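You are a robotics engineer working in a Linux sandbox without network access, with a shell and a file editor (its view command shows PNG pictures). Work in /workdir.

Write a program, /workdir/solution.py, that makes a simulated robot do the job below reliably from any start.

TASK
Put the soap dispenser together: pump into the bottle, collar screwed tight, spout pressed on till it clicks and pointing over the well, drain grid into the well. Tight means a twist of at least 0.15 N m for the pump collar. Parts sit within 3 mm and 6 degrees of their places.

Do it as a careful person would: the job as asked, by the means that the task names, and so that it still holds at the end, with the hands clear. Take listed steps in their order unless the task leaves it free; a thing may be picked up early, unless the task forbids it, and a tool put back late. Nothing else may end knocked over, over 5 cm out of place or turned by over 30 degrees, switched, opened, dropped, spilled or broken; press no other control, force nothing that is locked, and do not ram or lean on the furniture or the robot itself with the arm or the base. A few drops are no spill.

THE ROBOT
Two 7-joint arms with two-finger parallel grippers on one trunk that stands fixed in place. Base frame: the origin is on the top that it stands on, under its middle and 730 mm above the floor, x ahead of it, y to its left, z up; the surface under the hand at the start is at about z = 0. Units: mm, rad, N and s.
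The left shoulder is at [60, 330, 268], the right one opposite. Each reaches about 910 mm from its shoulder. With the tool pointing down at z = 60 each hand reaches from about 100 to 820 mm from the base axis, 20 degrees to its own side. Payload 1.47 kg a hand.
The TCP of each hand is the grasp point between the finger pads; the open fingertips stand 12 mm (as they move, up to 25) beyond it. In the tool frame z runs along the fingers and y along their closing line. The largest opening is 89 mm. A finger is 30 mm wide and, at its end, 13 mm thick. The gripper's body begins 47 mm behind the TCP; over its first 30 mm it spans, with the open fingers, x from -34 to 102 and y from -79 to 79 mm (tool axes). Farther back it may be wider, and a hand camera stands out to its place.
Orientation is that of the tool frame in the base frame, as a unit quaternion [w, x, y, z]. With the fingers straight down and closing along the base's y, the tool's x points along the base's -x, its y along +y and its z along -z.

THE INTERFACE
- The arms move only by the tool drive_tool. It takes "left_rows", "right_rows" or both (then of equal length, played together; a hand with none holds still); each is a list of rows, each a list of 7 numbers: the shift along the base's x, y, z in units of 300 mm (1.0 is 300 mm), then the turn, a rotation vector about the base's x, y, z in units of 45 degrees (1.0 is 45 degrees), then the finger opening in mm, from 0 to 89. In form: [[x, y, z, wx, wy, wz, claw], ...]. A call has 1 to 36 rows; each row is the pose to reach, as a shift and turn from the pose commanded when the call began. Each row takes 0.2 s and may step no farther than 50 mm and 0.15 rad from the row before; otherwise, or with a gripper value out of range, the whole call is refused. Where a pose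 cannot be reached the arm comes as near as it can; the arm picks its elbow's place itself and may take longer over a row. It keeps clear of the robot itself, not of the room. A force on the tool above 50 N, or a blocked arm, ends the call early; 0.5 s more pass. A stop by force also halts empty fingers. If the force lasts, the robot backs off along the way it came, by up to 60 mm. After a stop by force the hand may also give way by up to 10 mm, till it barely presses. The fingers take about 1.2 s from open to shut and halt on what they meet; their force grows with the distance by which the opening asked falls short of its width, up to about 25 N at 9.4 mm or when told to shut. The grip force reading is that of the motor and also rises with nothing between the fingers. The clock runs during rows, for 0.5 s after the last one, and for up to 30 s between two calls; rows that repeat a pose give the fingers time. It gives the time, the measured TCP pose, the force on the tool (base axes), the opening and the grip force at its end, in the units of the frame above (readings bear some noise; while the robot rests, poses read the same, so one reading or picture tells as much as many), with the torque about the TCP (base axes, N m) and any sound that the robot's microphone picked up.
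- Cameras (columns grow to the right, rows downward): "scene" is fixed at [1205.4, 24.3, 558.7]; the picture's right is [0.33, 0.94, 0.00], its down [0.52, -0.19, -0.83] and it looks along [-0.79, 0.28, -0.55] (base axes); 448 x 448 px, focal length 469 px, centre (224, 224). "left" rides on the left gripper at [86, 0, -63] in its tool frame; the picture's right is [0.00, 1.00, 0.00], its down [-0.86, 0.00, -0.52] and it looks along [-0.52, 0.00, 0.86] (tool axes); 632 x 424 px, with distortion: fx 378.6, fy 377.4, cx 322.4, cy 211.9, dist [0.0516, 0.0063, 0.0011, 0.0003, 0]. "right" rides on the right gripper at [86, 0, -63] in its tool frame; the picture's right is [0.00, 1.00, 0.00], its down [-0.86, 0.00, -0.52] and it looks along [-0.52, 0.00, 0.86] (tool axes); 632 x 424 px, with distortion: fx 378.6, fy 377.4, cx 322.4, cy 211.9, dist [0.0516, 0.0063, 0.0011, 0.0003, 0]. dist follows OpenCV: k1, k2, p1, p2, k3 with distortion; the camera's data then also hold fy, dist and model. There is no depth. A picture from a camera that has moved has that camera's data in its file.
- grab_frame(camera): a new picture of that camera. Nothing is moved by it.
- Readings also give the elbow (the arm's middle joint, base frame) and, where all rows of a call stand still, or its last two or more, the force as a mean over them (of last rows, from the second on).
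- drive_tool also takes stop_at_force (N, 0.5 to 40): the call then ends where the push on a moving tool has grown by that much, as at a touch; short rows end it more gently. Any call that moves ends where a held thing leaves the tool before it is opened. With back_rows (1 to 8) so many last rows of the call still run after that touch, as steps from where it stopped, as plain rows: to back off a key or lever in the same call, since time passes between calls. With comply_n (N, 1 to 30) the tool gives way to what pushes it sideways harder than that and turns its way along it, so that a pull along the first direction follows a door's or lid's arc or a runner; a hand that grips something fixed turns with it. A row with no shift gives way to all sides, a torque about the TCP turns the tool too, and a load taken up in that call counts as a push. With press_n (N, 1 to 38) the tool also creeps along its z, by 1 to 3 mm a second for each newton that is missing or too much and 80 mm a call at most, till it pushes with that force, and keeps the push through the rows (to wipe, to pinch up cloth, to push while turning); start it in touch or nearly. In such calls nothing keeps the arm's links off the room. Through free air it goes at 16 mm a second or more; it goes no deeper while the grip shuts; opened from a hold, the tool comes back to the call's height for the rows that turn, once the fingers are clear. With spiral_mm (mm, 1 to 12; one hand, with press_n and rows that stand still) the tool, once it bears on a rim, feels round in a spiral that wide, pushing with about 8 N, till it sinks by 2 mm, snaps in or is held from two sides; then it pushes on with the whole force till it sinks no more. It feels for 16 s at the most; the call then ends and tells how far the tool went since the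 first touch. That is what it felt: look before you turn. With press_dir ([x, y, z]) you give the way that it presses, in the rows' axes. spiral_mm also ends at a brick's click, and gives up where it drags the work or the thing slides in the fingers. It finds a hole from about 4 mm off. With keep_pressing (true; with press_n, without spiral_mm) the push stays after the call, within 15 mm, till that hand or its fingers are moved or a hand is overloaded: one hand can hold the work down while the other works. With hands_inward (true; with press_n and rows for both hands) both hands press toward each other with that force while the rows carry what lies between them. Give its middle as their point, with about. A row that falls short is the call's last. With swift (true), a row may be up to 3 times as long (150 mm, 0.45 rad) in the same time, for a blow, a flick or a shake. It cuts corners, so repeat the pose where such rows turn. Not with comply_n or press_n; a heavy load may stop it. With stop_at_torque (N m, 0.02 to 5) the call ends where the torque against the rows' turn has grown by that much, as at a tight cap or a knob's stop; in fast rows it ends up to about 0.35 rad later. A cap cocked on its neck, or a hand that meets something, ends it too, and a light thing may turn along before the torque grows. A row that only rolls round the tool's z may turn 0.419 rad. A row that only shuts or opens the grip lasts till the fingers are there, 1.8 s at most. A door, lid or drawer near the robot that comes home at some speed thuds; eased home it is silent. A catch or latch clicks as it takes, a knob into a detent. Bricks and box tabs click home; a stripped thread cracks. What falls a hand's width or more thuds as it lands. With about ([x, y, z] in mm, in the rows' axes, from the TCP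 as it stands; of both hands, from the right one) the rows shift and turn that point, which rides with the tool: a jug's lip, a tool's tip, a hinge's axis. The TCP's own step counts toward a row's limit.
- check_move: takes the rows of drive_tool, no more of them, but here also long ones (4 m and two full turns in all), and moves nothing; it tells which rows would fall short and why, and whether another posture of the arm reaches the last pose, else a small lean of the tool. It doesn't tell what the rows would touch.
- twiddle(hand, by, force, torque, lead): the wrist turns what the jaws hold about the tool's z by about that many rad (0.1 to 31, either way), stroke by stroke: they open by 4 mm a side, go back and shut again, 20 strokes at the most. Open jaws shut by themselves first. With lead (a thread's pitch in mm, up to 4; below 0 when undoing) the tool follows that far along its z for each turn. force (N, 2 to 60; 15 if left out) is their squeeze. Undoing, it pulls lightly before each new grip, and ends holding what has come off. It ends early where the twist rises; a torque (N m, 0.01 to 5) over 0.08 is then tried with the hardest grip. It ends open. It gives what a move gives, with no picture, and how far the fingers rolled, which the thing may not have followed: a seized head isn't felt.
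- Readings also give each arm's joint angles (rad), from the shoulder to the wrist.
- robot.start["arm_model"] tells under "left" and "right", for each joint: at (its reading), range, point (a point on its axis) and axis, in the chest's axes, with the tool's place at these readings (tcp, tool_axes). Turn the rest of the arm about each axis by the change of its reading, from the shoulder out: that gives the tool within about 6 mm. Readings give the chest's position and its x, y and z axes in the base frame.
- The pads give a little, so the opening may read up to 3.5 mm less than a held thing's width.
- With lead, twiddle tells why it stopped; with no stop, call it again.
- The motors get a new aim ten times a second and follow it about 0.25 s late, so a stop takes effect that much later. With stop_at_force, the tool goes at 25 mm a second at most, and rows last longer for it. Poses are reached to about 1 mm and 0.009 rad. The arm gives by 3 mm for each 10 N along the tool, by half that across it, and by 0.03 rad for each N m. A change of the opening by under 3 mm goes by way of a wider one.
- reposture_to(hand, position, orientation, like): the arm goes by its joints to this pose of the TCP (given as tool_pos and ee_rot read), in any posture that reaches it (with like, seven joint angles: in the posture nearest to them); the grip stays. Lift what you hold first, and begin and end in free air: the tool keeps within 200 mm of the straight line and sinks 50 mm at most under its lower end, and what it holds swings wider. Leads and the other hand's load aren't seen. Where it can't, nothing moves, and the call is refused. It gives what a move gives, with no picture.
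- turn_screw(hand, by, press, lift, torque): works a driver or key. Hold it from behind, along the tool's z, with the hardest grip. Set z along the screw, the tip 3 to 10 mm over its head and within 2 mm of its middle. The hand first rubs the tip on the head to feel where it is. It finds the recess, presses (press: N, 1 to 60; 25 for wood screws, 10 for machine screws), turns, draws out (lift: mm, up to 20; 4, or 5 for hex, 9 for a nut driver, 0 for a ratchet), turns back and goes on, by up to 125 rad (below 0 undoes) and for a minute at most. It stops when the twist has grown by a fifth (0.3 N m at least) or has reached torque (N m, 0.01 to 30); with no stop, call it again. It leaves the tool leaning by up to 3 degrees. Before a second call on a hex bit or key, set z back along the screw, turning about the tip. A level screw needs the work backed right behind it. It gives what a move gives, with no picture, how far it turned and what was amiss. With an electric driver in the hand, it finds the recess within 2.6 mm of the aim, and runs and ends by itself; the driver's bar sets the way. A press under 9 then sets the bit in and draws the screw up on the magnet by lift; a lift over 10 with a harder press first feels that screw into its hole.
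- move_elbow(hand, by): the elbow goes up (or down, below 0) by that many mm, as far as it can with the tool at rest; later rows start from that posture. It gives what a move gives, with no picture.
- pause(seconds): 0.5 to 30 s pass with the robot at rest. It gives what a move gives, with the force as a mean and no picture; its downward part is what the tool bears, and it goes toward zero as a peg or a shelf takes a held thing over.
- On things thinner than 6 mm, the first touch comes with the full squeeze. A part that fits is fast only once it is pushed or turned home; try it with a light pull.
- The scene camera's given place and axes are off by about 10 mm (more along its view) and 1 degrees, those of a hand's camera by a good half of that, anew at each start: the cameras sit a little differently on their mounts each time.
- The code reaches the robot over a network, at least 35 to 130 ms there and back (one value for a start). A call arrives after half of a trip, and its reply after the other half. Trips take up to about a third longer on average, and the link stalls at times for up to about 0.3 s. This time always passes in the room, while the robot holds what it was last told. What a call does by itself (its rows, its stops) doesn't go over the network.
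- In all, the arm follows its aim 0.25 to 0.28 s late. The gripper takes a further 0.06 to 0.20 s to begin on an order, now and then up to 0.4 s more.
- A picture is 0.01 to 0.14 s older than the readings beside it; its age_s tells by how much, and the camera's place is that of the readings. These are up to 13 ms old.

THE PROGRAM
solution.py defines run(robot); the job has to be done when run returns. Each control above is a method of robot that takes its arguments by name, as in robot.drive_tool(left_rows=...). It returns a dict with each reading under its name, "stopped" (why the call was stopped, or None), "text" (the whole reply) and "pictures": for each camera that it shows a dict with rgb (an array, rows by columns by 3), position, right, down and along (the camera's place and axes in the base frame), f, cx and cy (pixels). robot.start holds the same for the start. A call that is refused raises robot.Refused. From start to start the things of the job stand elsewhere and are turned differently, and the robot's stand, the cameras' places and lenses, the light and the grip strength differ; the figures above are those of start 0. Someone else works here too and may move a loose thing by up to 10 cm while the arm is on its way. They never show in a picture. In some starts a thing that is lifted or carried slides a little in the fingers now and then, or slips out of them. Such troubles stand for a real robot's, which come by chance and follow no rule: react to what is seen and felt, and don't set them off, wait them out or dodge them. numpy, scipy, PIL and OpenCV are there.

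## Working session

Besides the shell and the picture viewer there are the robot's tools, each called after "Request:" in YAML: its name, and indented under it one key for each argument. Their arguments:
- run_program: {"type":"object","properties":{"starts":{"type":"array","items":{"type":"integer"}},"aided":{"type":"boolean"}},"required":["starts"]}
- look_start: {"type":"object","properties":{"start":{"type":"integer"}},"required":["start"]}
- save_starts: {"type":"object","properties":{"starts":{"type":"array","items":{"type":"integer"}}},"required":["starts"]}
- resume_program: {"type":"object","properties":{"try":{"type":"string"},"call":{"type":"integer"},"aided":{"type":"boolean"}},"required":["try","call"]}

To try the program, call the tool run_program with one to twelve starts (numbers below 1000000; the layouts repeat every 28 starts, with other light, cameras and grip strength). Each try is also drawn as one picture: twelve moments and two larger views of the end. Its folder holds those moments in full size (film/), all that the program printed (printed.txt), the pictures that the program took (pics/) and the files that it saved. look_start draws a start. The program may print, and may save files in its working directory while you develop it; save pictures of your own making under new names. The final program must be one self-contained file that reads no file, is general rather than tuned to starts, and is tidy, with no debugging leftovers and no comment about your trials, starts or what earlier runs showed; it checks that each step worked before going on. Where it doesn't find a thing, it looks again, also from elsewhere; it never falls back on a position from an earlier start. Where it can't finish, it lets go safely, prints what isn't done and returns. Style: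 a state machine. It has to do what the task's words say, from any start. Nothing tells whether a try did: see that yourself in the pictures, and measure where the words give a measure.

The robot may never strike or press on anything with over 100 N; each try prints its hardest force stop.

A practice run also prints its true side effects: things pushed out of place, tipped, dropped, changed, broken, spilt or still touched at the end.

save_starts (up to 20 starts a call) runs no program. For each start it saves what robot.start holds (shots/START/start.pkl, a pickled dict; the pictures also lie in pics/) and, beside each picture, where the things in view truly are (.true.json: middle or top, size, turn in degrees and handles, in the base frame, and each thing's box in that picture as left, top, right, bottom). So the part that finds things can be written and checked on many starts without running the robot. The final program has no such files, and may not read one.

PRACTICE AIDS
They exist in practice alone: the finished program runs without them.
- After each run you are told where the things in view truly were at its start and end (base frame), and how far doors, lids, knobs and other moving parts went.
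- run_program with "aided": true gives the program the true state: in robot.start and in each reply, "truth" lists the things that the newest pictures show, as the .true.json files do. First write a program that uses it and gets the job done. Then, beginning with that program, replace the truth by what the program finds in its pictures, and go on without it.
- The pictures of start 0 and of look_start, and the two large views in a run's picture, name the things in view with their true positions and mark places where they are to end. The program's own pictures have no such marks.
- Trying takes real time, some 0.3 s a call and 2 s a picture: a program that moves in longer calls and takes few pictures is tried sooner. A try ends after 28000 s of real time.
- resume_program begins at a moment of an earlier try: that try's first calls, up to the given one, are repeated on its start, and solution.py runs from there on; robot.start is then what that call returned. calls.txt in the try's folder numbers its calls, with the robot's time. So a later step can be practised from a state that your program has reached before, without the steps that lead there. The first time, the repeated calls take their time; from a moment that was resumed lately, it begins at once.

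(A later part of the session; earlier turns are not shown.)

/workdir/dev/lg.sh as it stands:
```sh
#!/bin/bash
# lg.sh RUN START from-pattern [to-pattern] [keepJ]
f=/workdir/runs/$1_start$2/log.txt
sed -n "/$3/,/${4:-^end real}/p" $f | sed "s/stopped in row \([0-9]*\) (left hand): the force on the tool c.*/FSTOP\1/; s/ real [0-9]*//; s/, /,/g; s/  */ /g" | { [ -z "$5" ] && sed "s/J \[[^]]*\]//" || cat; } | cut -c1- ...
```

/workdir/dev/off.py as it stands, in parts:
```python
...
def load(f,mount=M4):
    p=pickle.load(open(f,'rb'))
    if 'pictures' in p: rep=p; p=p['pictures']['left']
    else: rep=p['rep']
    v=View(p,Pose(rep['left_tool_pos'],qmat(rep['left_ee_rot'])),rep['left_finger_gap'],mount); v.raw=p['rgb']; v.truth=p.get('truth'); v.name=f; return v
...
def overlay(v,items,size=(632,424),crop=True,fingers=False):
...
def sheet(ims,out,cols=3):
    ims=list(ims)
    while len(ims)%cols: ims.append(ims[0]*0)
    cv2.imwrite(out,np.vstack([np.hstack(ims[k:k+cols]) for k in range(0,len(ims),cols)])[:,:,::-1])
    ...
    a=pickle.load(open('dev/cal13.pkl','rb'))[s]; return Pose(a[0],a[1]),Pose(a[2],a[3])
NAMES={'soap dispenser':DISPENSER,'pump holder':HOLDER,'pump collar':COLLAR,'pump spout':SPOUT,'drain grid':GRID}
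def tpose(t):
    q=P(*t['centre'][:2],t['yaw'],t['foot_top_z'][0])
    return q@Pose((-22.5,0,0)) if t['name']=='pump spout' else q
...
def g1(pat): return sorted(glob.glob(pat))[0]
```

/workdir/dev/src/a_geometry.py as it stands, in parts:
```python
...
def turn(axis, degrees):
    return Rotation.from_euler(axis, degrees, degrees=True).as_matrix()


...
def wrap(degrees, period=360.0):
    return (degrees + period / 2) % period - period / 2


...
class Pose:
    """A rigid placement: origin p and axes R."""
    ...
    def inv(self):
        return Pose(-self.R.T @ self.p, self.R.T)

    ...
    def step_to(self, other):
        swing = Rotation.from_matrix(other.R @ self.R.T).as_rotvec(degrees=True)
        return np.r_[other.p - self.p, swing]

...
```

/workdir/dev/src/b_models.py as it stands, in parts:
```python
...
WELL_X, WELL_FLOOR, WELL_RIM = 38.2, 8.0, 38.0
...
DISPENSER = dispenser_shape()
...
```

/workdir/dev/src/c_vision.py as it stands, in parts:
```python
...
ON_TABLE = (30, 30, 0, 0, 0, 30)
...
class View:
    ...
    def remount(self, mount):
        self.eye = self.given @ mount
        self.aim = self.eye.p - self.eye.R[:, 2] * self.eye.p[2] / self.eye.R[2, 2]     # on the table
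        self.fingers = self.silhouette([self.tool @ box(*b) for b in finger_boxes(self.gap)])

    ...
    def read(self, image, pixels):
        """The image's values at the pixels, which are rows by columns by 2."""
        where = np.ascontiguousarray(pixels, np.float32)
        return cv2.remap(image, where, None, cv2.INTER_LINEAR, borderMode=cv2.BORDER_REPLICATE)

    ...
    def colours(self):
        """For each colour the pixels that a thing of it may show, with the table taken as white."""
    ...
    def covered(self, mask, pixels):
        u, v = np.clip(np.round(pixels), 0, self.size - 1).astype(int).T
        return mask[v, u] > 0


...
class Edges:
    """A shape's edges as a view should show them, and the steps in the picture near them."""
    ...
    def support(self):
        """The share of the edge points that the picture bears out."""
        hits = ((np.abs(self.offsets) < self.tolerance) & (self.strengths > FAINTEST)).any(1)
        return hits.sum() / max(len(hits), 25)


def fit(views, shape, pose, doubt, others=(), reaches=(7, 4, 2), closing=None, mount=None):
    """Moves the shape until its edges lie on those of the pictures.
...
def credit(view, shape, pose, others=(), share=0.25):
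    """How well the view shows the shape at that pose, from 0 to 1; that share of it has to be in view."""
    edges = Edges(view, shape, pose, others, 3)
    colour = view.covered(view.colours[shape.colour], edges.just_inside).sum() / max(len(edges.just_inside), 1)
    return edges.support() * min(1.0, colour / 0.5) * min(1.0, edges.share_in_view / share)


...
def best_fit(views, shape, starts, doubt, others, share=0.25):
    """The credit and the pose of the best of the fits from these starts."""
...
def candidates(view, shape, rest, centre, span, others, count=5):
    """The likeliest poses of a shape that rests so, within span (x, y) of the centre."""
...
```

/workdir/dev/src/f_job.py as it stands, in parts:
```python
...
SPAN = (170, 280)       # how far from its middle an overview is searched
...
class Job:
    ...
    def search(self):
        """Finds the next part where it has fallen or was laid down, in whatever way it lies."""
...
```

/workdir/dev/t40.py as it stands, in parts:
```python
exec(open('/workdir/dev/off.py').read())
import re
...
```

```bash
cd /workdir; cat > dev/t41.py <<'EOF'
exec(open('/workdir/dev/off.py').read())
import re
for d in sorted(glob.glob('runs/0%s_start*'%sys.argv[1])):
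    if not os.path.exists(d+'/log.txt'): continue
    L=open(d+'/log.txt').read().split('\n')
    f=[l for l in L if 'fitted grid' in l]; sp=[l for l in L if 'fitted spout' in l]
    fs=sorted(glob.glob(d+'/v*_grid_inspect.pkl'),key=lambda n:int(re.search(r'/v(\d+)',n)[1]))
    if not fs: continue
    t={x['name']:x for x in pickle.load(open(fs[-1],'rb'))['truth'] or []}
    tr=''
    if 'drain grid' in t and 'soap dispenser' in t:
        r=tpose(t['soap dispenser']).inv()@tpose(t['drain grid']); tr='TRUE %s yaw %.1f'%(r.p[:2]-(WELL_X,0),wrap(r.yaw,180))
    print(d[5:],re.sub(r'\s+',' ',re.sub(r'\] \[.*\] yaw','] yaw',f[-1][11:])),tr,'| spout',sp[-1].split('yaw')[1])
print(t['drain grid'],t['soap dispenser'])
EOF
python dev/t41.py '{27,33}' ; python dev/t41.py 27 | head -12; python dev/t41.py 28 2>/dev/null| head -12; python dev/t41.py 33
```

```text
027_start28 grid True [ 0.05 -0.89 -1.21] yaw 179.7 tilt 0.4 TRUE [-0.35 -0.79] yaw -1.0 | spout  -0.1 tilt 0.8
027_start29 grid True [ 0.14 -0.94 -0.04] yaw 179.7 tilt 0.7 TRUE [-0.08 -0.32] yaw 0.0 | spout  -0.0 tilt 0.5
027_start30 grid True [-0.44 -0.21 0.11] yaw -0.6 tilt 0.0 TRUE [-2.15  0.52] yaw 0.0 | spout  -1.6 tilt 1.2
027_start31 grid True [ 0.63 1.35 -0.17] yaw 0.0 tilt 0.6 TRUE [0.9  1.09] yaw 0.0 | spout  -0.4 tilt 0.4
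027_start32 grid True [-0.05 -0.19 -0.66] yaw 0.2 tilt 0.9 TRUE [-1.1   0.62] yaw 1.0 | spout  -0.1 tilt 0.4
027_start33 grid True [-0.49 0.11 -0.67] yaw -0.2 tilt 0.5 TRUE [-0.15 -0.01] yaw 0.0 | spout  -0.5 tilt 0.5
027_start34 grid True [ 0.08 -0.04 0.43] yaw 0.2 tilt 1.2 TRUE [-0.15 -0.01] yaw 0.0 | spout  -0.2 tilt 0.8
027_start35 grid True [0.1 1.3 0.93] yaw 0.3 tilt 0.6 TRUE [-0.21  0.66] yaw 0.0 | spout  -0.2 tilt 0.5
027_start36 grid True [ 0.88 0.32 -0.93] yaw -0.0 tilt 0.8 TRUE [0.8  1.04] yaw 0.0 | spout  0.1 tilt 0.6
027_start37 grid True [-0.29 1.19 -0.29] yaw -0.1 tilt 0.4 TRUE [-0.22  1.65] yaw 0.0 | spout  -1.0 tilt 1.0
027_start38 grid True [-0.03 1.59 -0.1 ] yaw 0.2 tilt 1.0 TRUE [-0.12  1.67] yaw 0.0 | spout  0.3 tilt 0.4
{'name': 'drain grid', 'centre': [588.0, 373.0, 25.0], 'size': [102.0, 64.0, 34.0], 'yaw': 92.0, 'tilt': 0, 'foot_top_z': [8.0, 42.0]} {'name': 'soap dispenser', 'centre': [591.0, 335.0, 53.0], 'size': [206.0, 90.0, 105.0], 'yaw': 92.0, 'tilt': 0, 'foot_top_z': [0.0, 105.0]}
028_start40 grid True [-0.12 0.47 0.02] yaw 0.0 tilt 0.7  | spout  -0.4 tilt 0.9
028_start41 grid True [ 0.58 0.62 -0.97] yaw -0.0 tilt 0.8  | spout  -0.3 tilt 1.1
028_start42 grid True [ 0.73 -0.16 0.45] yaw -0.1 tilt 0.7  | spout  0.6 tilt 0.4
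028_start43 grid True [ 0.89 -0.13 -0.42] yaw -0.1 tilt 0.3  | spout  0.2 tilt 0.2
028_start44 grid True [ 0.72 -0.06 0.06] yaw 0.2 tilt 0.4  | spout  0.6 tilt 1.2
028_start45 grid True [0.02 1.07 0.63] yaw 0.1 tilt 0.6  | spout  -0.4 tilt 1.3
028_start46 grid True [ 0.17 0.34 -0.18] yaw -0.1 tilt 0.6  | spout  -0.2 tilt 0.5
028_start47 grid True [-1.35 -0.15 0.1 ] yaw -0.4 tilt 1.0  | spout  -0.4 tilt 1.0
028_start48 grid True [ 0.13 -0.5 0.1 ] yaw -0.4 tilt 0.9  | spout  0.3 tilt 0.2
028_start49 grid True [ 0.1 -0.23 0.03] yaw 0.3 tilt 0.5  | spout  1.2 tilt 0.7
028_start50 grid True [ 0.44 -0.71 0.39] yaw -0.1 tilt 0.5  | spout  -0.4 tilt 1.1
028_start51 grid True [-0.05 -0.6 -0.79] yaw -0.2 tilt 0.2  | spout  -0.0 tilt 0.8
033_start22 grid True [-1.06 -0.66 -0.2 ] yaw -0.2 tilt 0.0 TRUE [-1.15 -0.71] yaw 0.0 | spout  -0.5 tilt 1.5
033_start52 grid True [ 1.26 0.2 -0.45] yaw -0.3 tilt 0.8 TRUE [1.79 0.7 ] yaw -1.0 | spout  -0.3 tilt 0.7
033_start56 grid True [ 0.31 -0.87 -0.51] yaw -0.3 tilt 0.7 TRUE [ 0.07 -2.09] yaw -1.0 | spout  -1.3 tilt 1.0
033_start60 grid True [ 0.58 -0.99 -0.15] yaw -0.3 tilt 0.1 TRUE [ 0.4  -0.38] yaw 0.0 | spout  -0.2 tilt 0.7
033_start64 grid True [0.54 0.96 0.2 ] yaw 0.2 tilt 0.9 TRUE [0.78 1.68] yaw 0.0 | spout  -0.3 tilt 0.7
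033_start65 grid True [-0.62 -1.05 0.42] yaw -0.2 tilt 0.3 TRUE [-2.14 -0.11] yaw 0.0 | spout  -1.5 tilt 1.0
033_start67 grid True [-1.09 0.01 -0.35] yaw 0.1 tilt 0.9 TRUE [-1.2  0. ] yaw 0.0 | spout  -0.4 tilt 0.6
033_start68 grid True [1.16 1.13 0.35] yaw -0.1 tilt 0.6 TRUE [1.4  1.26] yaw 0.0 | spout  -0.2 tilt 1.0
033_start69 grid True [ 0.32 -0.03 0.16] yaw -0.4 tilt 1.0 TRUE [ 0.27 -0.02] yaw -1.0 | spout  -1.1 tilt 0.6
033_start70 grid True [-0.09 0.34 0.16] yaw -0.1 tilt 0.9 TRUE [0.13 0.34] yaw 0.0 | spout  -0.1 tilt 0.8
033_start71 grid True [-0.54 0.46 -0.02] yaw -0.1 tilt 0.8 TRUE [-1.09  1.06] yaw 0.0 | spout  0.3 tilt 0.3
{'name': 'drain grid', 'centre': [612.0, 319.0, 25.0], 'size': [102.0, 64.0, 34.0], 'yaw': 93.0, 'tilt': 0, 'foot_top_z': [8.0, 42.0]} {'name': 'soap dispenser', 'centre': [615.0, 282.0, 53.0], 'size': [206.0, 90.0, 105.0], 'yaw': 93.0, 'tilt': 0, 'foot_top_z': [0.0, 105.0]}Traceback (most recent call last):
  File "/workdir/dev/t41.py", line 14, in <module>
    print(t['drain grid'],t['soap dispenser'])
          ^
NameError: name 't' is not defined
```

```bash
cd /workdir; for s in 65 52; do W=200 dev/lg.sh 033 $s "== pick grid" | grep -v "look v"; echo; done
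```

```text
== pick grid
 #114 drive25 t409 [638.7 511.1 201.2] h102.4 l-20.2 F [-0.2,-0.24,-0.28] Tz -0.05 gap 33.7 0.1  
 #115 drive20 t413 [638.8 510.4 112.8] h102.4 l-20.2 F [-0.14,-0.18,-0.31] Tz 0.0 gap 33.7 0.0  
 fit grid credit 0.83 [642.27 496.64 0. ] yaw 102.8 tilt 0.0 TRUE [642. 495.] z[0.0,34.0] yaw 103.0 tilt 0
 fit grid credit 0.63 [638.88 495.9 0. ] yaw 102.5 tilt 0.0 TRUE [642. 495.] z[0.0,34.0] yaw 103.0 tilt 0
 #117 drive12 t420 [640.1 510.8 67.8] h102.4 l-20.2 F [0.19,0.07,0.0] Tz 0.0 gap 33.7 0.1  
 fit grid credit 0.78 [642.35 496.64 0. ] yaw 102.9 tilt 0.0 TRUE [642. 495.] z[0.0,34.0] yaw 103.0 tilt 0
 fit grid credit 0.61 [637.23 501.51 0. ] yaw 103.5 tilt 0.0 TRUE [642. 495.] z[0.0,34.0] yaw 103.0 tilt 0
 #119 drive8 t425 [641.7 500.9 43. ] h102.4 l-20.2 F [0.32,-0.13,-0.07] Tz 0.0 gap 33.7 0.2  
 #120 drive3 t426 [641.6 502.3 43. ] h103.0 l-20.2 F [-0.1,0.23,-0.25] Tz 0.02 gap 33.7 0.1  
 approach miss [-0.55 -0.01 -0.57 0.15 0.2 -0.04]
 #121 drive3 t428 [641.6 502.3 43. ] h103.0 l-20.2 F [0.15,0.07,0.2] Tz -0.01 gap 21.9 25.5  
== carry grid
 #122 drive10 t431 [640.3 503.6 104.9] h103.0 l-20.2 F [0.06,0.03,-0.21] Tz -0.01 gap 21.9 24.5  
 #123 drive8 t433 [609.5 392.7 140.3] h87.5 l-20.1 F [0.02,-0.31,-0.28] Tz -0.01 gap 21.9 24.9  
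 #124 drive9 t436 [610. 392.1 108.5] h87.5 l-20.0 F [0.17,0.14,-0.64] Tz 0.0 gap 21.9 24.8  
== align grid
 held grid credit 0.85 change 1.4 [610.23 386.94 66.66] yaw 87.6 tilt 0.3 TRUE [610. 385.] z[66.0,100.0] yaw 87.0 tilt 0
 grip [ 9.44 0.32 41.09] axis [-19.32 0.07 -53.94]
 #126 drive13 t439 [607.9 356.9 89.3] h87.6 l-19.7 F [0.03,-0.1,-0.05] Tz 0.03 gap 21.9 25.1  
 held grid credit 0.86 change 0.5 [608.12 352.03 47.86] yaw 87.5 tilt 0.3 TRUE [608. 350.] z[46.0,81.0] yaw 87.0 tilt 1
 grip [ 9.4 0.12 40.66] axis [-19.24 0.11 -53.97]
 fit dispenser credit 0.75 [607.11 314.22 0. ] yaw 87.4 tilt 0.0 TRUE [607. 314.] z[0.0,105.0] yaw 87.0 tilt 0
 fit dispenser credit 0.67 [605.74 311.09 0. ] yaw 87.4 tilt 0.0 TRUE [607. 314.] z[0.0,105.0] yaw 87.0 tilt 0
== insert grid
 #128 drive5 t443 [609. 358. 83.3] h87.6 l-19.7 F [-0.57,0.1,-0.31] Tz 0.02 gap 21.9 24.4  
 approach miss [-0.18 -0.82 0.15 0.1 0.29 -0.11]
 #129 drive36 t450 [609.3 357.4 51.1] h87.5 l-20.0 F [-0.4,0.2,-0.4] Tz 0.0 gap 21.9 25.4  FSTOP31
== release grid
 #130 drive3 t451 [609. 357.8 51.2] h87.7 l-19.3 F [-0.02,-0.03,-0.04] Tz 0.02 gap 34.2 0.1  
== inspect grid
 #131 drive10 t454 [610.7 392.4 108.9] h87.7 l-19.3 F [-0.1,0.12,0.13] Tz 0.02 gap 34.2 0.2  
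 #132 drive11 t457 [606.1 318.6 221.8] h87.5 l8.6 F [0.05,0.04,-0.2] Tz -0.02 gap 88.7 0.1  
 #134 drive20 t461 [621. 303.7 221. ] h-2.6 l8.4 F [-0.09,0.1,0.31] Tz 0.0 gap 88.7 0.0  
 fit dispenser credit 0.84 [606.52 313.47 0. ] yaw 87.6 tilt 0.0 TRUE [607. 314.] z[0.0,105.0] yaw 87.0 tilt 0
 fit dispenser credit 0.84 [606.52 313.4 0. ] yaw 87.6 tilt 0.0 TRUE [607. 314.] z[0.0,105.0] yaw 87.0 tilt 0
 fit spout credit 0.88 [604.45 255.69 139.47] yaw 86.1 tilt 1.0 TRUE [603.43 256.55] z[138.0,162.0] yaw 86.0 tilt 0
 fitted spout True [ 0.19 -0.33 1.47] [-57.81 -0.33 139.47] yaw -1.5 tilt 1.0
 fit grid credit 0.97 [609.13 350.97 8.42] yaw 87.4 tilt 0.3 TRUE [609. 350.] z[8.0,42.0] yaw 87.0 tilt 0
 fitted grid True [-0.62 -1.05 0.42] [37.58 -1.05 8.42] yaw -0.2 tilt 0.3
== tidy 
== finish 
 #136 drive7 t470 [666.4 361.3 303.6] h0.2 l22.7 F [-0.02,-0.24,0.14] Tz -0.02 gap 88.7 0.1  
end

== pick grid
 #115 drive23 t372 [719.6 508. 200.4] h93.3 l-18.9 F [0.44,-0.08,0.08] Tz -0.01 gap 33.2 0.0  
 #116 drive20 t377 [718.7 507.4 111.6] h93.8 l-19.8 F [-0.25,0.28,0.07] Tz 0.0 gap 33.2 0.0  
 fit grid credit 0.86 [720.63 492.88 0. ] yaw 94.1 tilt 0.0 TRUE [721. 493.] z[0.0,34.0] yaw 94.0 tilt 0
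 #118 drive12 t381 [720.1 507.2 68.1] h93.8 l-19.8 F [0.24,-0.08,-0.16] Tz 0.0 gap 33.2 0.0  
 fit grid credit 0.90 [720.75 493.06 0. ] yaw 94.1 tilt 0.0 TRUE [721. 493.] z[0.0,34.0] yaw 94.0 tilt 0
 #120 drive8 t384 [720.5 498.8 41.8] h93.8 l-19.8 F [-0.03,-0.44,-0.24] Tz -0.01 gap 33.2 0.1  
 approach miss [-0.17 0.04 0.63 -0.2 0.06 0.35]
 #121 drive3 t386 [720.6 498.8 41.9] h93.8 l-19.8 F [-0.06,-0.18,-0.12] Tz -0.01 gap 21.9 28.3  
== carry grid
 #122 drive10 t388 [720.8 498.7 103.9] h93.8 l-19.8 F [0.17,-0.28,-0.33] Tz -0.01 gap 21.9 27.9  
 #123 drive9 t391 [618. 403.2 138.5] h88.5 l-19.5 F [-0.44,-0.22,-0.39] Tz -0.02 gap 21.9 27.5  
 #124 drive9 t393 [617.4 402.9 108. ] h88.5 l-19.5 F [0.05,-0.28,-0.44] Tz -0.01 gap 21.9 27.9  
== align grid
 held grid credit 0.85 change 0.9 [616.62 397.17 66.49] yaw 89.1 tilt 0.2 TRUE [617. 397.] z[66.0,100.0] yaw 88.0 tilt 0
 grip [ 8.46 -0.7 41.05] axis [-19.33 0.08 -53.94]
 #126 drive12 t396 [618. 367.5 89.3] h88.5 l-19.5 F [0.06,0.33,-0.36] Tz 0.0 gap 21.9 28.0  
 held grid credit 0.86 change 0.4 [617.43 361.48 47.69] yaw 89.1 tilt 0.1 TRUE [618. 362.] z[47.0,82.0] yaw 88.0 tilt 0
 grip [ 8.23 -0.48 41.23] axis [-19.25 0.12 -53.97]
== insert grid
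 #128 drive4 t398 [618.2 367.6 83. ] h88.5 l-19.5 F [0.01,0.14,-0.17] Tz -0.03 gap 21.9 28.1  
 approach miss [-0.18 0.28 0.6 -0.09 -0.03 0.02]
 #129 drive35 t405 [618.5 368.6 49.9] h88.5 l-19.7 F [0.5,0.1,0.1] Tz 0.0 gap 21.9 28.2  FSTOP31
== release grid
 #130 drive3 t407 [618.5 368.6 49.9] h88.5 l-19.7 F [-0.03,-0.2,0.04] Tz -0.01 gap 34.1 0.0  
== inspect grid
 #131 drive11 t410 [618.9 402.8 107.3] h88.5 l-19.7 F [-0.3,0.13,0.38] Tz -0.01 gap 34.1 0.1  
 #132 drive11 t412 [617. 326.8 221. ] h89.0 l8.4 F [-0.13,0.07,0.22] Tz -0.01 gap 89.1 0.0  
 #134 drive20 t417 [630.9 313. 221.3] h-1.0 l8.4 F [0.05,-0.1,0.04] Tz 0.01 gap 89.1 0.0  
 fit dispenser credit 0.89 [616.98 323.74 0. ] yaw 89.1 tilt 0.0 TRUE [618. 323.] z[0.0,105.0] yaw 89.0 tilt 0
 fit spout credit 0.91 [616.05 266.36 138.77] yaw 88.8 tilt 0.7 TRUE [616.61 266.5 ] z[138.0,162.0] yaw 89.0 tilt 0
 fitted spout True [0.62 0.06 0.77] [-57.38 0.06 138.77] yaw -0.3 tilt 0.7
 fit grid credit 0.97 [617.38 363.2 7.55] yaw 88.8 tilt 0.8 TRUE [618. 363.] z[8.0,42.0] yaw 88.0 tilt 0
 fitted grid True [ 1.26 0.2 -0.45] [39.46 0.2 7.55] yaw -0.3 tilt 0.8
== tidy 
== finish 
 #136 drive7 t423 [668.2 358.8 304.7] h0.0 l22.3 F [0.03,-0.12,-0.12] Tz 0.0 gap 89.1 0.0  
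end
```

Request:
run_program:
  starts: [72,73,74,75,76,77,78,79,80,81,82,83]
  aided: true

```text
start 72: the program ran to its end; ended at 527 s after 238 calls; force stops 0; side effects: none; picture: runs/034_start72/film.png
truly, at the start (base frame, mm): soap dispenser middle [595.0, 274.0, 53.0], turned 82.0 degrees; soap pump middle [686.0, 87.0, 73.0], turned 112.0 degrees; drain grid middle [602.0, 469.0, 17.0], turned 90.0 degrees; pump collar middle [683.0, -2.0, 9.0], turned 110.0 degrees; pump spout middle [748.0, 195.0, 12.0], turned 87.0 degrees; spray bottle trigger middle [502.0, -342.0, 225.0], turned to -0.0 degrees (shut 0.0, open 20.0); spray bottle middle [470.0, -360.0, 135.0], turned -150.0 degrees; egg middle [418.0, 317.0, 26.0], turned 77.0 degrees; egg middle [418.0, 267.0, 26.0], turned 77.0 degrees; side plate middle [420.0, 300.0, 10.0], turned 90.0 degrees; mug middle [170.0, 220.0, 48.0], turned -130.0 degrees; kitchen scale middle [240.0, -280.0, 9.0], turned -90.0 degrees; measuring jug middle [200.0, -20.0, 73.0], turned -120.0 degrees
truly, at the end (base frame, mm): soap dispenser middle [595.0, 274.0, 53.0], turned 82.0 degrees; soap pump middle [686.0, 87.0, 73.0], turned 112.0 degrees; drain grid middle [602.0, 469.0, 17.0], turned 90.0 degrees; pump collar middle [683.0, -2.0, 9.0], turned 110.0 degrees; pump spout middle [748.0, 195.0, 12.0], turned 87.0 degrees; spray bottle trigger middle [502.0, -342.0, 225.0], turned to -0.0 degrees (shut 0.0, open 20.0); pump holder middle [686.0, 87.0, 48.0], turned 112.0 degrees; egg middle [418.0, 317.0, 26.0], turned 77.0 degrees; spray bottle middle [470.0, -360.0, 135.0], turned -150.0 degrees; egg middle [418.0, 267.0, 26.0], turned 77.0 degrees; side plate middle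 [420.0, 300.0, 10.0], turned 90.0 degrees
truly, parts that move: spray bottle trigger turns from 0 (shut) to 20 (open) degrees: -0 at the start, -0 to -0 on the way, -0 at the end
Setback: the views of the dispenser don't agree
Setback: the views of the dispenser don't agree
Setback: the views of the dispenser don't agree
Setback: the views of the dispenser don't agree
Setback: the views of the dispenser don't agree
Setback: the views of the dispenser don't agree
Setback: the views of the dispenser don't agree
Setback: the views of the dispenser don't agree
Setback: the views of the dispenser don't agree
Setback: the views of the dispenser don't agree
Setback: the views of the dispenser don't agree
Setback: the views of the dispenser don't agree
Setback: the views of the dispenser don't agree
Setback: the views of the dispenser don't agree
Setback: the views of the dispenser don't agree
Setback: the views of the dispenser don't agree
Setback: the views of the dispenser don't agree
Setback: the views of the dispenser don't agree
Not done: pump, collar, spout, grid

start 73: the program ran to its end; ended at 545 s after 150 calls; force stops 0; side effects: none; picture: runs/034_start73/film.png
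truly, at the start (base frame, mm): soap dispenser middle [592.0, 354.0, 53.0], turned 89.0 degrees; soap pump middle [635.0, 173.0, 73.0], turned 78.0 degrees; drain grid middle [717.0, 375.0, 17.0], turned 110.0 degrees; pump collar middle [590.0, 80.0, 9.0], turned 91.0 degrees; pump spout middle [753.0, 185.0, 12.0], turned 85.0 degrees; tea towel middle [452.0, -20.0, 3.0]; egg middle [418.0, 317.0, 26.0], turned 77.0 degrees; egg middle [418.0, 267.0, 26.0], turned 77.0 degrees; spray bottle trigger middle [502.0, -341.0, 225.0], turned to -0.0 degrees (shut 0.0, open 20.0); side plate middle [420.0, 300.0, 10.0], turned 90.0 degrees; pump holder middle [635.0, 173.0, 48.0], turned 78.0 degrees; mug middle [170.0, 220.0, 48.0], turned -130.0 degrees; measuring jug middle [200.0, -20.0, 73.0], turned -120.0 degrees; spray bottle middle [470.0, -360.0, 135.0], turned -150.0 degrees
truly, at the end (base frame, mm): soap dispenser middle [591.0, 354.0, 53.0], turned 88.0 degrees; soap pump middle [589.0, 296.0, 81.0], turned 89.0 degrees; drain grid middle [592.0, 392.0, 25.0], turned 89.0 degrees; pump collar middle [589.0, 296.0, 102.0], turned 148.0 degrees; pump spout middle [590.0, 318.0, 150.0], turned 88.0 degrees; spray bottle trigger middle [502.0, -341.0, 225.0], turned to -0.0 degrees (shut 0.0, open 20.0); pump holder middle [635.0, 173.0, 48.0], turned 78.0 degrees; egg middle [418.0, 317.0, 26.0], turned 77.0 degrees; egg middle [418.0, 267.0, 26.0], turned 77.0 degrees; spray bottle middle [470.0, -360.0, 135.0], turned -150.0 degrees; side plate middle [420.0, 300.0, 10.0], turned 90.0 degrees
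truly, parts that move: spray bottle trigger turns from 0 (shut) to 20 (open) degrees: -0 at the start, -0 to -0 on the way, -0 at the end
Setback: the grid is not where it was

start 74: the program ran to its end; ended at 494 s after 144 calls; force stops 0; side effects: none; picture: runs/034_start74/film.png
truly, at the start (base frame, mm): soap dispenser middle [590.0, 351.0, 53.0], turned 85.0 degrees; soap pump middle [650.0, 126.0, 73.0], turned 93.0 degrees; drain grid middle [710.0, 429.0, 17.0], turned 79.0 degrees; pump collar middle [706.0, -35.0, 9.0], turned 67.0 degrees; pump spout middle [686.0, 248.0, 12.0], turned 76.0 degrees; measuring jug middle [200.0, -20.0, 73.0], turned -120.0 degrees; tea towel middle [452.0, -20.0, 3.0]; egg middle [418.0, 317.0, 26.0], turned 77.0 degrees; egg middle [418.0, 267.0, 26.0], turned 77.0 degrees; side plate middle [420.0, 300.0, 10.0], turned 90.0 degrees; mug middle [170.0, 220.0, 48.0], turned -130.0 degrees; spray bottle middle [470.0, -360.0, 135.0], turned -150.0 degrees; kitchen scale middle [240.0, -280.0, 9.0], turned -90.0 degrees; pump holder middle [650.0, 126.0, 48.0], turned 93.0 degrees
truly, at the end (base frame, mm): soap dispenser middle [594.0, 351.0, 53.0], turned 82.0 degrees; soap pump middle [585.0, 293.0, 81.0], turned 96.0 degrees; drain grid middle [600.0, 388.0, 25.0], turned 82.0 degrees; pump collar middle [585.0, 293.0, 102.0], turned 69.0 degrees; pump spout middle [588.0, 315.0, 150.0], turned 82.0 degrees; pump holder middle [650.0, 126.0, 48.0], turned 93.0 degrees; egg middle [418.0, 317.0, 26.0], turned 77.0 degrees; spray bottle middle [470.0, -360.0, 135.0], turned -150.0 degrees; egg middle [418.0, 267.0, 26.0], turned 77.0 degrees; side plate middle [420.0, 300.0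, 10.0], turned 90.0 degrees
Setback: the collar is not where it was

start 75: the program ran to its end; ended at 1103 s after 323 calls; force stops 0; side effects: none; picture: runs/034_start75/film.png
truly, at the start (base frame, mm): soap dispenser middle [603.0, 281.0, 53.0], turned 85.0 degrees; soap pump middle [715.0, 93.0, 73.0], turned 81.0 degrees; drain grid middle [664.0, 503.0, 17.0], turned 108.0 degrees; pump collar middle [668.0, -11.0, 9.0], turned 58.0 degrees; pump spout middle [709.0, 183.0, 12.0], turned 92.0 degrees; egg middle [418.0, 317.0, 26.0], turned 77.0 degrees; egg middle [418.0, 267.0, 26.0], turned 77.0 degrees; side plate middle [420.0, 300.0, 10.0], turned 90.0 degrees; measuring jug middle [200.0, -20.0, 73.0], turned -120.0 degrees; tea towel middle [452.0, -20.0, 3.0]; mug middle [170.0, 220.0, 48.0], turned -130.0 degrees; spray bottle middle [470.0, -360.0, 135.0], turned -150.0 degrees; pump holder middle [715.0, 93.0, 48.0], turned 81.0 degrees; kitchen scale middle [240.0, -280.0, 9.0], turned -90.0 degrees
truly, at the end (base frame, mm): soap dispenser middle [608.0, 281.0, 53.0], turned 78.0 degrees; soap pump middle [597.0, 224.0, 81.0], turned 81.0 degrees; drain grid middle [616.0, 318.0, 25.0], turned 79.0 degrees; pump collar middle [597.0, 224.0, 102.0], turned 113.0 degrees; pump spout middle [601.0, 246.0, 150.0], turned 78.0 degrees; pump holder middle [715.0, 93.0, 48.0], turned 81.0 degrees; egg middle [418.0, 317.0, 26.0], turned 77.0 degrees; spray bottle middle [470.0, -360.0, 135.0], turned -150.0 degrees; egg middle [418.0, 267.0, 26.0], turned 77.0 degrees; side plate middle [420.0, 300.0, 10.0], turned 90.0 degrees
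Setback: the arm was stopped: the held thing left the tool
The collar has slipped out of the fingers.
Setback: the collar was laid down to be taken anew
Setback: the collar was laid down to be taken anew
Setback: the arm was stopped: the held thing left the tool
The collar has slipped out of the fingers.
Setback: the collar was laid down to be taken anew
Setback: the collar was laid down to be taken anew

start 76: the program ran to its end; ended at 457 s after 139 calls; force stops 0; side effects: none; picture: runs/034_start76/film.png
truly, at the start (base frame, mm): soap dispenser middle [617.0, 356.0, 53.0], turned 89.0 degrees; soap pump middle [660.0, 90.0, 73.0], turned 101.0 degrees; drain grid middle [741.0, 404.0, 17.0], turned 94.0 degrees; pump collar middle [590.0, -18.0, 9.0], turned 88.0 degrees; pump spout middle [704.0, 246.0, 12.0], turned 86.0 degrees; tea towel middle [452.0, -20.0, 3.0]; pump holder middle [660.0, 90.0, 48.0], turned 101.0 degrees; egg middle [418.0, 317.0, 26.0], turned 77.0 degrees; measuring jug middle [200.0, -20.0, 73.0], turned -120.0 degrees; egg middle [418.0, 267.0, 26.0], turned 77.0 degrees; side plate middle [420.0, 300.0, 10.0], turned 90.0 degrees; mug middle [170.0, 220.0, 48.0], turned -130.0 degrees; spray bottle middle [470.0, -360.0, 135.0], turned -150.0 degrees
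truly, at the end (base frame, mm): soap dispenser middle [616.0, 356.0, 53.0], turned 87.0 degrees; soap pump middle [613.0, 298.0, 81.0], turned 117.0 degrees; drain grid middle [619.0, 395.0, 25.0], turned 87.0 degrees; pump collar middle [613.0, 298.0, 102.0], turned 89.0 degrees; pump spout middle [614.0, 320.0, 150.0], turned 87.0 degrees; pump holder middle [660.0, 90.0, 48.0], turned 101.0 degrees; egg middle [418.0, 317.0, 26.0], turned 77.0 degrees; spray bottle middle [470.0, -360.0, 135.0], turned -150.0 degrees; egg middle [418.0, 267.0, 26.0], turned 77.0 degrees; side plate middle [420.0, 300.0, 10.0], turned 90.0 degrees

start 77: the program ran to its end; ended at 458 s after 142 calls; force stops 0; side effects: none; picture: runs/034_start77/film.png
truly, at the start (base frame, mm): soap dispenser middle [597.0, 344.0, 53.0], turned 94.0 degrees; soap pump middle [670.0, 135.0, 73.0], turned 94.0 degrees; drain grid middle [724.0, 364.0, 17.0], turned 69.0 degrees; pump collar middle [749.0, 109.0, 9.0], turned 54.0 degrees; pump spout middle [748.0, 238.0, 12.0], turned 78.0 degrees; egg middle [418.0, 317.0, 26.0], turned 77.0 degrees; side plate middle [420.0, 300.0, 10.0], turned 90.0 degrees; egg middle [418.0, 267.0, 26.0], turned 77.0 degrees; tea towel middle [452.0, -20.0, 3.0]; measuring jug middle [200.0, -20.0, 73.0], turned -120.0 degrees; spray bottle middle [470.0, -360.0, 135.0], turned -150.0 degrees; pump holder middle [670.0, 135.0, 48.0], turned 94.0 degrees; mug middle [170.0, 220.0, 48.0], turned -130.0 degrees
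truly, at the end (base frame, mm): soap dispenser middle [597.0, 344.0, 53.0], turned 92.0 degrees; soap pump middle [599.0, 285.0, 81.0], turned 106.0 degrees; drain grid middle [596.0, 381.0, 25.0], turned 91.0 degrees; pump collar middle [599.0, 286.0, 102.0], turned 35.0 degrees; pump spout middle [598.0, 308.0, 150.0], turned 91.0 degrees; pump holder middle [670.0, 135.0, 48.0], turned 94.0 degrees; egg middle [418.0, 317.0, 26.0], turned 77.0 degrees; spray bottle middle [470.0, -360.0, 135.0], turned -150.0 degrees; egg middle [418.0, 267.0, 26.0], turned 77.0 degrees; side plate middle [420.0, 300.0, 10.0], turned 90.0 degrees

start 78: the program ran to its end; ended at 458 s after 132 calls; force stops 0; side effects: none; picture: runs/034_start78/film.png
truly, at the start (base frame, mm): soap dispenser middle [601.0, 320.0, 53.0], turned 91.0 degrees; soap pump middle [609.0, 101.0, 73.0], turned 88.0 degrees; drain grid middle [646.0, 507.0, 17.0], turned 91.0 degrees; pump collar middle [762.0, 74.0, 9.0], turned 76.0 degrees; pump spout middle [717.0, 324.0, 12.0], turned 62.0 degrees; tea towel middle [452.0, -20.0, 3.0]; pump holder middle [609.0, 101.0, 48.0], turned 88.0 degrees; egg middle [418.0, 317.0, 26.0], turned 77.0 degrees; egg middle [418.0, 267.0, 26.0], turned 77.0 degrees; side plate middle [420.0, 300.0, 10.0], turned 90.0 degrees; mug middle [170.0, 220.0, 48.0], turned -130.0 degrees; measuring jug middle [200.0, -20.0, 73.0], turned -120.0 degrees
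truly, at the end (base frame, mm): soap dispenser middle [601.0, 320.0, 53.0], turned 91.0 degrees; soap pump middle [602.0, 261.0, 82.0], turned 105.0 degrees; drain grid middle [600.0, 358.0, 25.0], turned 91.0 degrees; pump collar middle [601.0, 262.0, 102.0], turned 83.0 degrees; pump spout middle [601.0, 284.0, 150.0], turned 91.0 degrees; pump holder middle [609.0, 101.0, 48.0], turned 88.0 degrees; egg middle [418.0, 317.0, 26.0], turned 77.0 degrees; spray bottle middle [470.0, -360.0, 135.0], turned -150.0 degrees; egg middle [418.0, 267.0, 26.0], turned 77.0 degrees; side plate middle [420.0, 300.0, 10.0], turned 90.0 degrees

start 79: the program ran to its end; ended at 500 s after 148 calls; force stops 0; side effects: none; picture: runs/034_start79/film.png
truly, at the start (base frame, mm): soap dispenser middle [595.0, 330.0, 53.0], turned 95.0 degrees; soap pump middle [658.0, 100.0, 73.0], turned 75.0 degrees; drain grid middle [715.0, 357.0, 17.0], turned 86.0 degrees; pump collar middle [623.0, -12.0, 9.0], turned 84.0 degrees; pump spout middle [719.0, 227.0, 12.0], turned 83.0 degrees; egg middle [418.0, 317.0, 26.0], turned 77.0 degrees; egg middle [418.0, 267.0, 26.0], turned 77.0 degrees; side plate middle [420.0, 300.0, 10.0], turned 90.0 degrees; tea towel middle [452.0, -20.0, 3.0]; pump holder middle [658.0, 100.0, 48.0], turned 75.0 degrees; measuring jug middle [200.0, -20.0, 73.0], turned -120.0 degrees; mug middle [170.0, 220.0, 48.0], turned -130.0 degrees; spray bottle middle [470.0, -360.0, 135.0], turned -150.0 degrees
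truly, at the end (base frame, mm): soap dispenser middle [596.0, 331.0, 53.0], turned 92.0 degrees; soap pump middle [598.0, 273.0, 81.0], turned 77.0 degrees; drain grid middle [593.0, 369.0, 25.0], turned 92.0 degrees; pump collar middle [598.0, 273.0, 102.0], turned 117.0 degrees; pump spout middle [597.0, 296.0, 150.0], turned 92.0 degrees; pump holder middle [658.0, 100.0, 48.0], turned 75.0 degrees; egg middle [418.0, 317.0, 26.0], turned 77.0 degrees; spray bottle middle [470.0, -360.0, 135.0], turned -150.0 degrees; egg middle [418.0, 267.0, 26.0], turned 77.0 degrees; side plate middle [420.0, 300.0, 10.0], turned 90.0 degrees
Setback: the spout is not where it was

start 80: the program ran to its end; ended at 561 s after 153 calls; force stops 0; side effects: none; picture: runs/034_start80/film.png
truly, at the start (base frame, mm): soap dispenser middle [616.0, 324.0, 53.0], turned 93.0 degrees; soap pump middle [626.0, 73.0, 73.0], turned 73.0 degrees; drain grid middle [721.0, 493.0, 17.0], turned 94.0 degrees; pump collar middle [723.0, -19.0, 9.0], turned 115.0 degrees; pump spout middle [711.0, 140.0, 12.0], turned 69.0 degrees; pump holder middle [626.0, 73.0, 48.0], turned 73.0 degrees; tea towel middle [452.0, -20.0, 3.0]; spray bottle trigger middle [502.0, -342.0, 225.0], turned to -0.0 degrees (shut 0.0, open 20.0); egg middle [418.0, 317.0, 26.0], turned 77.0 degrees; egg middle [418.0, 267.0, 26.0], turned 77.0 degrees; side plate middle [420.0, 300.0, 10.0], turned 90.0 degrees; mug middle [170.0, 220.0, 48.0], turned -130.0 degrees; measuring jug middle [200.0, -20.0, 73.0], turned -120.0 degrees; spray bottle middle [470.0, -360.0, 135.0], turned -150.0 degrees
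truly, at the end (base frame, mm): soap dispenser middle [621.0, 324.0, 53.0], turned 88.0 degrees; soap pump middle [619.0, 266.0, 81.0], turned 73.0 degrees; drain grid middle [623.0, 362.0, 25.0], turned 87.0 degrees; pump collar middle [618.0, 266.0, 102.0], turned 121.0 degrees; pump spout middle [619.0, 289.0, 150.0], turned 88.0 degrees; spray bottle trigger middle [502.0, -342.0, 225.0], turned to -0.0 degrees (shut 0.0, open 20.0); egg middle [418.0, 317.0, 26.0], turned 77.0 degrees; spray bottle middle [470.0, -360.0, 135.0], turned -150.0 degrees; egg middle [418.0, 267.0, 26.0], turned 77.0 degrees; pump holder middle [626.0, 73.0, 48.0], turned 73.0 degrees; side plate middle [420.0, 300.0, 10.0], turned 90.0 degrees
truly, parts that move: spray bottle trigger turns from 0 (shut) to 20 (open) degrees: -0 at the start, -0 to -0 on the way, -0 at the end
Setback: the collar is not where it was

start 81: the program ran to its end; ended at 450 s after 135 calls; force stops 0; side effects: none; picture: runs/034_start81/film.png
truly, at the start (base frame, mm): soap dispenser middle [591.0, 348.0, 53.0], turned 83.0 degrees; soap pump middle [648.0, 184.0, 73.0], turned 78.0 degrees; drain grid middle [721.0, 448.0, 17.0], turned 114.0 degrees; pump collar middle [685.0, 32.0, 9.0], turned 83.0 degrees; pump spout middle [703.0, 281.0, 12.0], turned 70.0 degrees; egg middle [418.0, 317.0, 26.0], turned 77.0 degrees; tea towel middle [452.0, -20.0, 3.0]; side plate middle [420.0, 300.0, 10.0], turned 90.0 degrees; egg middle [418.0, 267.0, 26.0], turned 77.0 degrees; measuring jug middle [200.0, -20.0, 73.0], turned -120.0 degrees; pump holder middle [648.0, 184.0, 48.0], turned 78.0 degrees; mug middle [170.0, 220.0, 48.0], turned -130.0 degrees
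truly, at the end (base frame, mm): soap dispenser middle [593.0, 348.0, 53.0], turned 79.0 degrees; soap pump middle [582.0, 292.0, 81.0], turned 82.0 degrees; drain grid middle [601.0, 385.0, 25.0], turned 79.0 degrees; pump collar middle [583.0, 291.0, 102.0], turned 98.0 degrees; pump spout middle [587.0, 314.0, 150.0], turned 79.0 degrees; pump holder middle [648.0, 184.0, 48.0], turned 78.0 degrees; egg middle [418.0, 317.0, 26.0], turned 77.0 degrees; spray bottle middle [470.0, -360.0, 135.0], turned -150.0 degrees; egg middle [418.0, 267.0, 26.0], turned 77.0 degrees; side plate middle [420.0, 300.0, 10.0], turned 90.0 degrees

start 82: the program ran to its end; ended at 458 s after 145 calls; force stops 0; side effects: none; picture: runs/034_start82/film.png
truly, at the start (base frame, mm): soap dispenser middle [610.0, 344.0, 53.0], turned 95.0 degrees; soap pump middle [612.0, 151.0, 73.0], turned 82.0 degrees; drain grid middle [741.0, 450.0, 17.0], turned 90.0 degrees; pump collar middle [748.0, 78.0, 9.0], turned 122.0 degrees; pump spout middle [695.0, 214.0, 12.0], turned 94.0 degrees; egg middle [418.0, 317.0, 26.0], turned 77.0 degrees; egg middle [418.0, 267.0, 26.0], turned 77.0 degrees; side plate middle [420.0, 300.0, 10.0], turned 90.0 degrees; mug middle [170.0, 220.0, 48.0], turned -130.0 degrees; tea towel middle [452.0, -20.0, 3.0]; pump holder middle [612.0, 151.0, 48.0], turned 82.0 degrees; measuring jug middle [200.0, -20.0, 73.0], turned -120.0 degrees; spray bottle middle [470.0, -360.0, 135.0], turned -150.0 degrees
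truly, at the end (base frame, mm): soap dispenser middle [614.0, 344.0, 53.0], turned 89.0 degrees; soap pump middle [614.0, 286.0, 81.0], turned 74.0 degrees; drain grid middle [614.0, 382.0, 25.0], turned 90.0 degrees; pump collar middle [613.0, 286.0, 102.0], turned 122.0 degrees; pump spout middle [614.0, 308.0, 150.0], turned 89.0 degrees; pump holder middle [612.0, 151.0, 48.0], turned 82.0 degrees; egg middle [418.0, 317.0, 26.0], turned 77.0 degrees; egg middle [418.0, 267.0, 26.0], turned 77.0 degrees; spray bottle middle [470.0, -360.0, 135.0], turned -150.0 degrees; side plate middle [420.0, 300.0, 10.0], turned 90.0 degrees

start 83: the program ran to its end; ended at 495 s after 152 calls; force stops 0; side effects: none; picture: runs/034_start83/film.png
truly, at the start (base frame, mm): soap dispenser middle [597.0, 260.0, 53.0], turned 87.0 degrees; soap pump middle [674.0, 89.0, 73.0], turned 110.0 degrees; drain grid middle [735.0, 358.0, 17.0], turned 111.0 degrees; pump collar middle [636.0, -19.0, 9.0], turned 83.0 degrees; pump spout middle [696.0, 242.0, 12.0], turned 102.0 degrees; tea towel middle [452.0, -20.0, 3.0]; egg middle [418.0, 317.0, 26.0], turned 77.0 degrees; egg middle [418.0, 267.0, 26.0], turned 77.0 degrees; side plate middle [420.0, 300.0, 10.0], turned 90.0 degrees; measuring jug middle [200.0, -20.0, 73.0], turned -120.0 degrees; pump holder middle [674.0, 89.0, 48.0], turned 110.0 degrees; spray bottle middle [470.0, -360.0, 135.0], turned -150.0 degrees; mug middle [170.0, 220.0, 48.0], turned -130.0 degrees; kitchen scale middle [240.0, -280.0, 9.0], turned -90.0 degrees
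truly, at the end (base frame, mm): soap dispenser middle [597.0, 260.0, 53.0], turned 87.0 degrees; soap pump middle [594.0, 202.0, 81.0], turned 111.0 degrees; drain grid middle [599.0, 298.0, 25.0], turned 87.0 degrees; pump collar middle [594.0, 202.0, 102.0], turned 100.0 degrees; pump spout middle [595.0, 224.0, 150.0], turned 87.0 degrees; pump holder middle [674.0, 89.0, 48.0], turned 110.0 degrees; egg middle [418.0, 317.0, 26.0], turned 77.0 degrees; spray bottle middle [470.0, -360.0, 135.0], turned -150.0 degrees; egg middle [418.0, 267.0, 26.0], turned 77.0 degrees; side plate middle [420.0, 300.0, 10.0], turned 90.0 degrees
Setback: the collar is not where it was
```

```bash
cd /workdir; head -20 runs/034_start72/log.txt | cut -c1-170; cat > dev/t42.py <<'EOF'
exec(open('/workdir/dev/off.py').read())
d=sys.argv[1]; k0=int(sys.argv[2])
fs=[g1(f'runs/{d}/v%02d_*.pkl'%k) for k in range(k0,k0+6)]
vs=[load(f,Pose()) for f in fs]
T=[t for t in vs[2].truth if t['name']=='soap dispenser'][0]; print(T)
views=[vs[0]]
starts=candidates(views[0],DISPENSER,Pose(),views[0].aim,SPAN,())
score,pose=best_fit(views,DISPENSER,starts,(30,30,10,1,1,30),(),share=0.5); print(score,pose.p,pose.yaw)
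pose,mount=Pose(pose.p*(1,1,0),turn('z',pose.yaw)),Pose()
for v in vs[1:]:
    views.append(v); v.remount(mount)
    pose,mount=fit(views,DISPENSER,pose,ON_TABLE,reaches=(22,14,8,4),mount=mount)
    print(pose.p,round(pose.yaw,1),Pose().step_to(mount),np.round([credit(w,DISPENSER,pose) for w in views],2))
pose,mount=fit(views,DISPENSER,pose,ON_TABLE,reaches=(4,3,2,2),mount=mount)
print(pose.p,round(pose.yaw,1),Pose().step_to(mount),np.round([credit(w,DISPENSER,pose) for w in views],2))
for w in views:
    e=Edges(w,DISPENSER,pose,(),3); print('support %.2f colour %.2f share %.2f'%(e.support(),w.covered(w.colours['teal'],e.just_inside).mean(),e.share_in_view))
sheet([overlay(w,[(DISPENSER,pose,())],size=(480,330)) for w in views],'/tmp/o.png')
EOF
timeout 200 python dev/t42.py 034_start72 1
```

```text
== prepare pump real 0
  #1 drive t4 [347.4 306.  347.7] h180.0 l0.0 F [0.9, 0.5, -0.2] Tz 0.01 gap 88.9 0.0 J [ 1.  -0.8 -0.5  2.2 -0.4  1.6 -2.6]  
  #2 drive t7 [347.4 306.  347.7] h180.0 l0.0 F [-0.3, 0.5, 0.7] Tz -0.02 gap 88.9 0.0 J [ 1.  -0.8 -0.5  2.2 -0.4  1.6 -2.6]  
  #3 repos t11 [668.1 360.1 302.9] h-0.0 l22.1 F [-0.4, -1.0, 0.6] Tz 0.01 gap 88.9 0.2 J [ 0.2  0.2 -0.2  1.8  0.1  0.8 -0.1]  
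== calibrate pump real 9
  #4 drive4 t12 [667.9 359.7 303.1] h-0.1 l22.1 F [0.17, 0.23, -0.07] Tz 0.01 gap 88.9 0.0 J [ 0.2  0.2 -0.2  1.8  0.1  0.8 -0.1]  
['stopped', 'text', 'taken', 'truth', 'pictures']
  #5 look v01_pump_calibrate
  #6 drive23 t18 [599.5 259.8 254.4] h-90.0 l15.0 F [0.04, 0.28, 0.09] Tz 0.04 gap 88.9 0.0 J [ 0.   0.2 -0.   1.7  0.3  1.2 -1.6]  
  #7 look v02_pump_calibrate
  #8 drive7 t21 [595.5 199.7 211.5] h-85.1 l0.2 F [0.06, -0.31, -0.26] Tz 0.02 gap 88.9 0.0 J [ 0.2  0.3  0.   1.7  0.   1.1 -1.2]  
  #9 look v03_pump_calibrate
  #10 drive18 t25 [629.3 238.7 211.2] h0.1 l-0.0 F [0.3, -0.18, 0.19] Tz 0.0 gap 88.9 0.0 J [ 0.3  0.4 -0.2  1.6  0.1  1.2  0.1]  
  #11 look v04_pump_calibrate
  #12 drive18 t30 [594.5 282.1 212.2] h84.8 l-0.2 F [-0.28, 0.13, 0.05] Tz 0.03 gap 88.9 0.1 J [ 0.4  0.2 -0.4  1.8  0.1  1.1  1.5]  
  #13 look v05_pump_calibrate
  #14 drive7 t33 [594.8 289.7 254.1] h89.8 l14.9 F [0.37, 0.09, -0.04] Tz 0.02 gap 88.9 0.1 J [ 0.5  0.3 -0.4  1.7 -0.2  1.3  1.8]  
  #15 look v06_pump_calibrate
!! SETBACK the views of the dispenser don't agree
== recover pump real 52
{'name': 'soap dispenser', 'centre': [595.0, 274.0, 53.0], 'size': [206.0, 90.0, 105.0], 'yaw': 82.0, 'tilt': 0, 'foot_top_z': [0.0, 105.0]}
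0.72 [598.69 276.51  -6.02] 81.86730768145625
[596.32 268.57   0.  ] 81.3 [-1.44 -3.28 -6.56 -0.76  0.51  0.08] [0.72 0.79]
[596.19 268.72   0.  ] 81.2 [-0.73 -3.13 -6.71 -0.73  0.4   0.17] [0.72 0.78 0.79]
[595.56 273.77   0.  ] 81.5 [ 0.67  2.21 -3.74 -0.57  0.22 -0.4 ] [0.53 0.7  0.73 0.61]
[594.32 273.4    0.  ] 81.9 [ 0.83  2.22 -3.92 -0.51  0.34  0.12] [0.46 0.8  0.71 0.59 0.77]
[594.59 274.56   0.  ] 82.2 [ 1.07  4.21 -0.14 -0.11  0.19  0.28] [0.74 0.93 0.88 0.68 0.79 0.88]
[594.8  274.63   0.  ] 82.0 [ 1.42  4.6   0.58 -0.02  0.11  0.26] [0.73 0.94 0.87 0.64 0.83 0.72]
support 0.73 colour 0.99 share 0.75
support 0.94 colour 1.00 share 1.00
support 0.87 colour 1.00 share 1.00
support 0.64 colour 1.00 share 1.00
support 0.83 colour 0.99 share 0.88
support 0.72 colour 1.00 share 1.00
```

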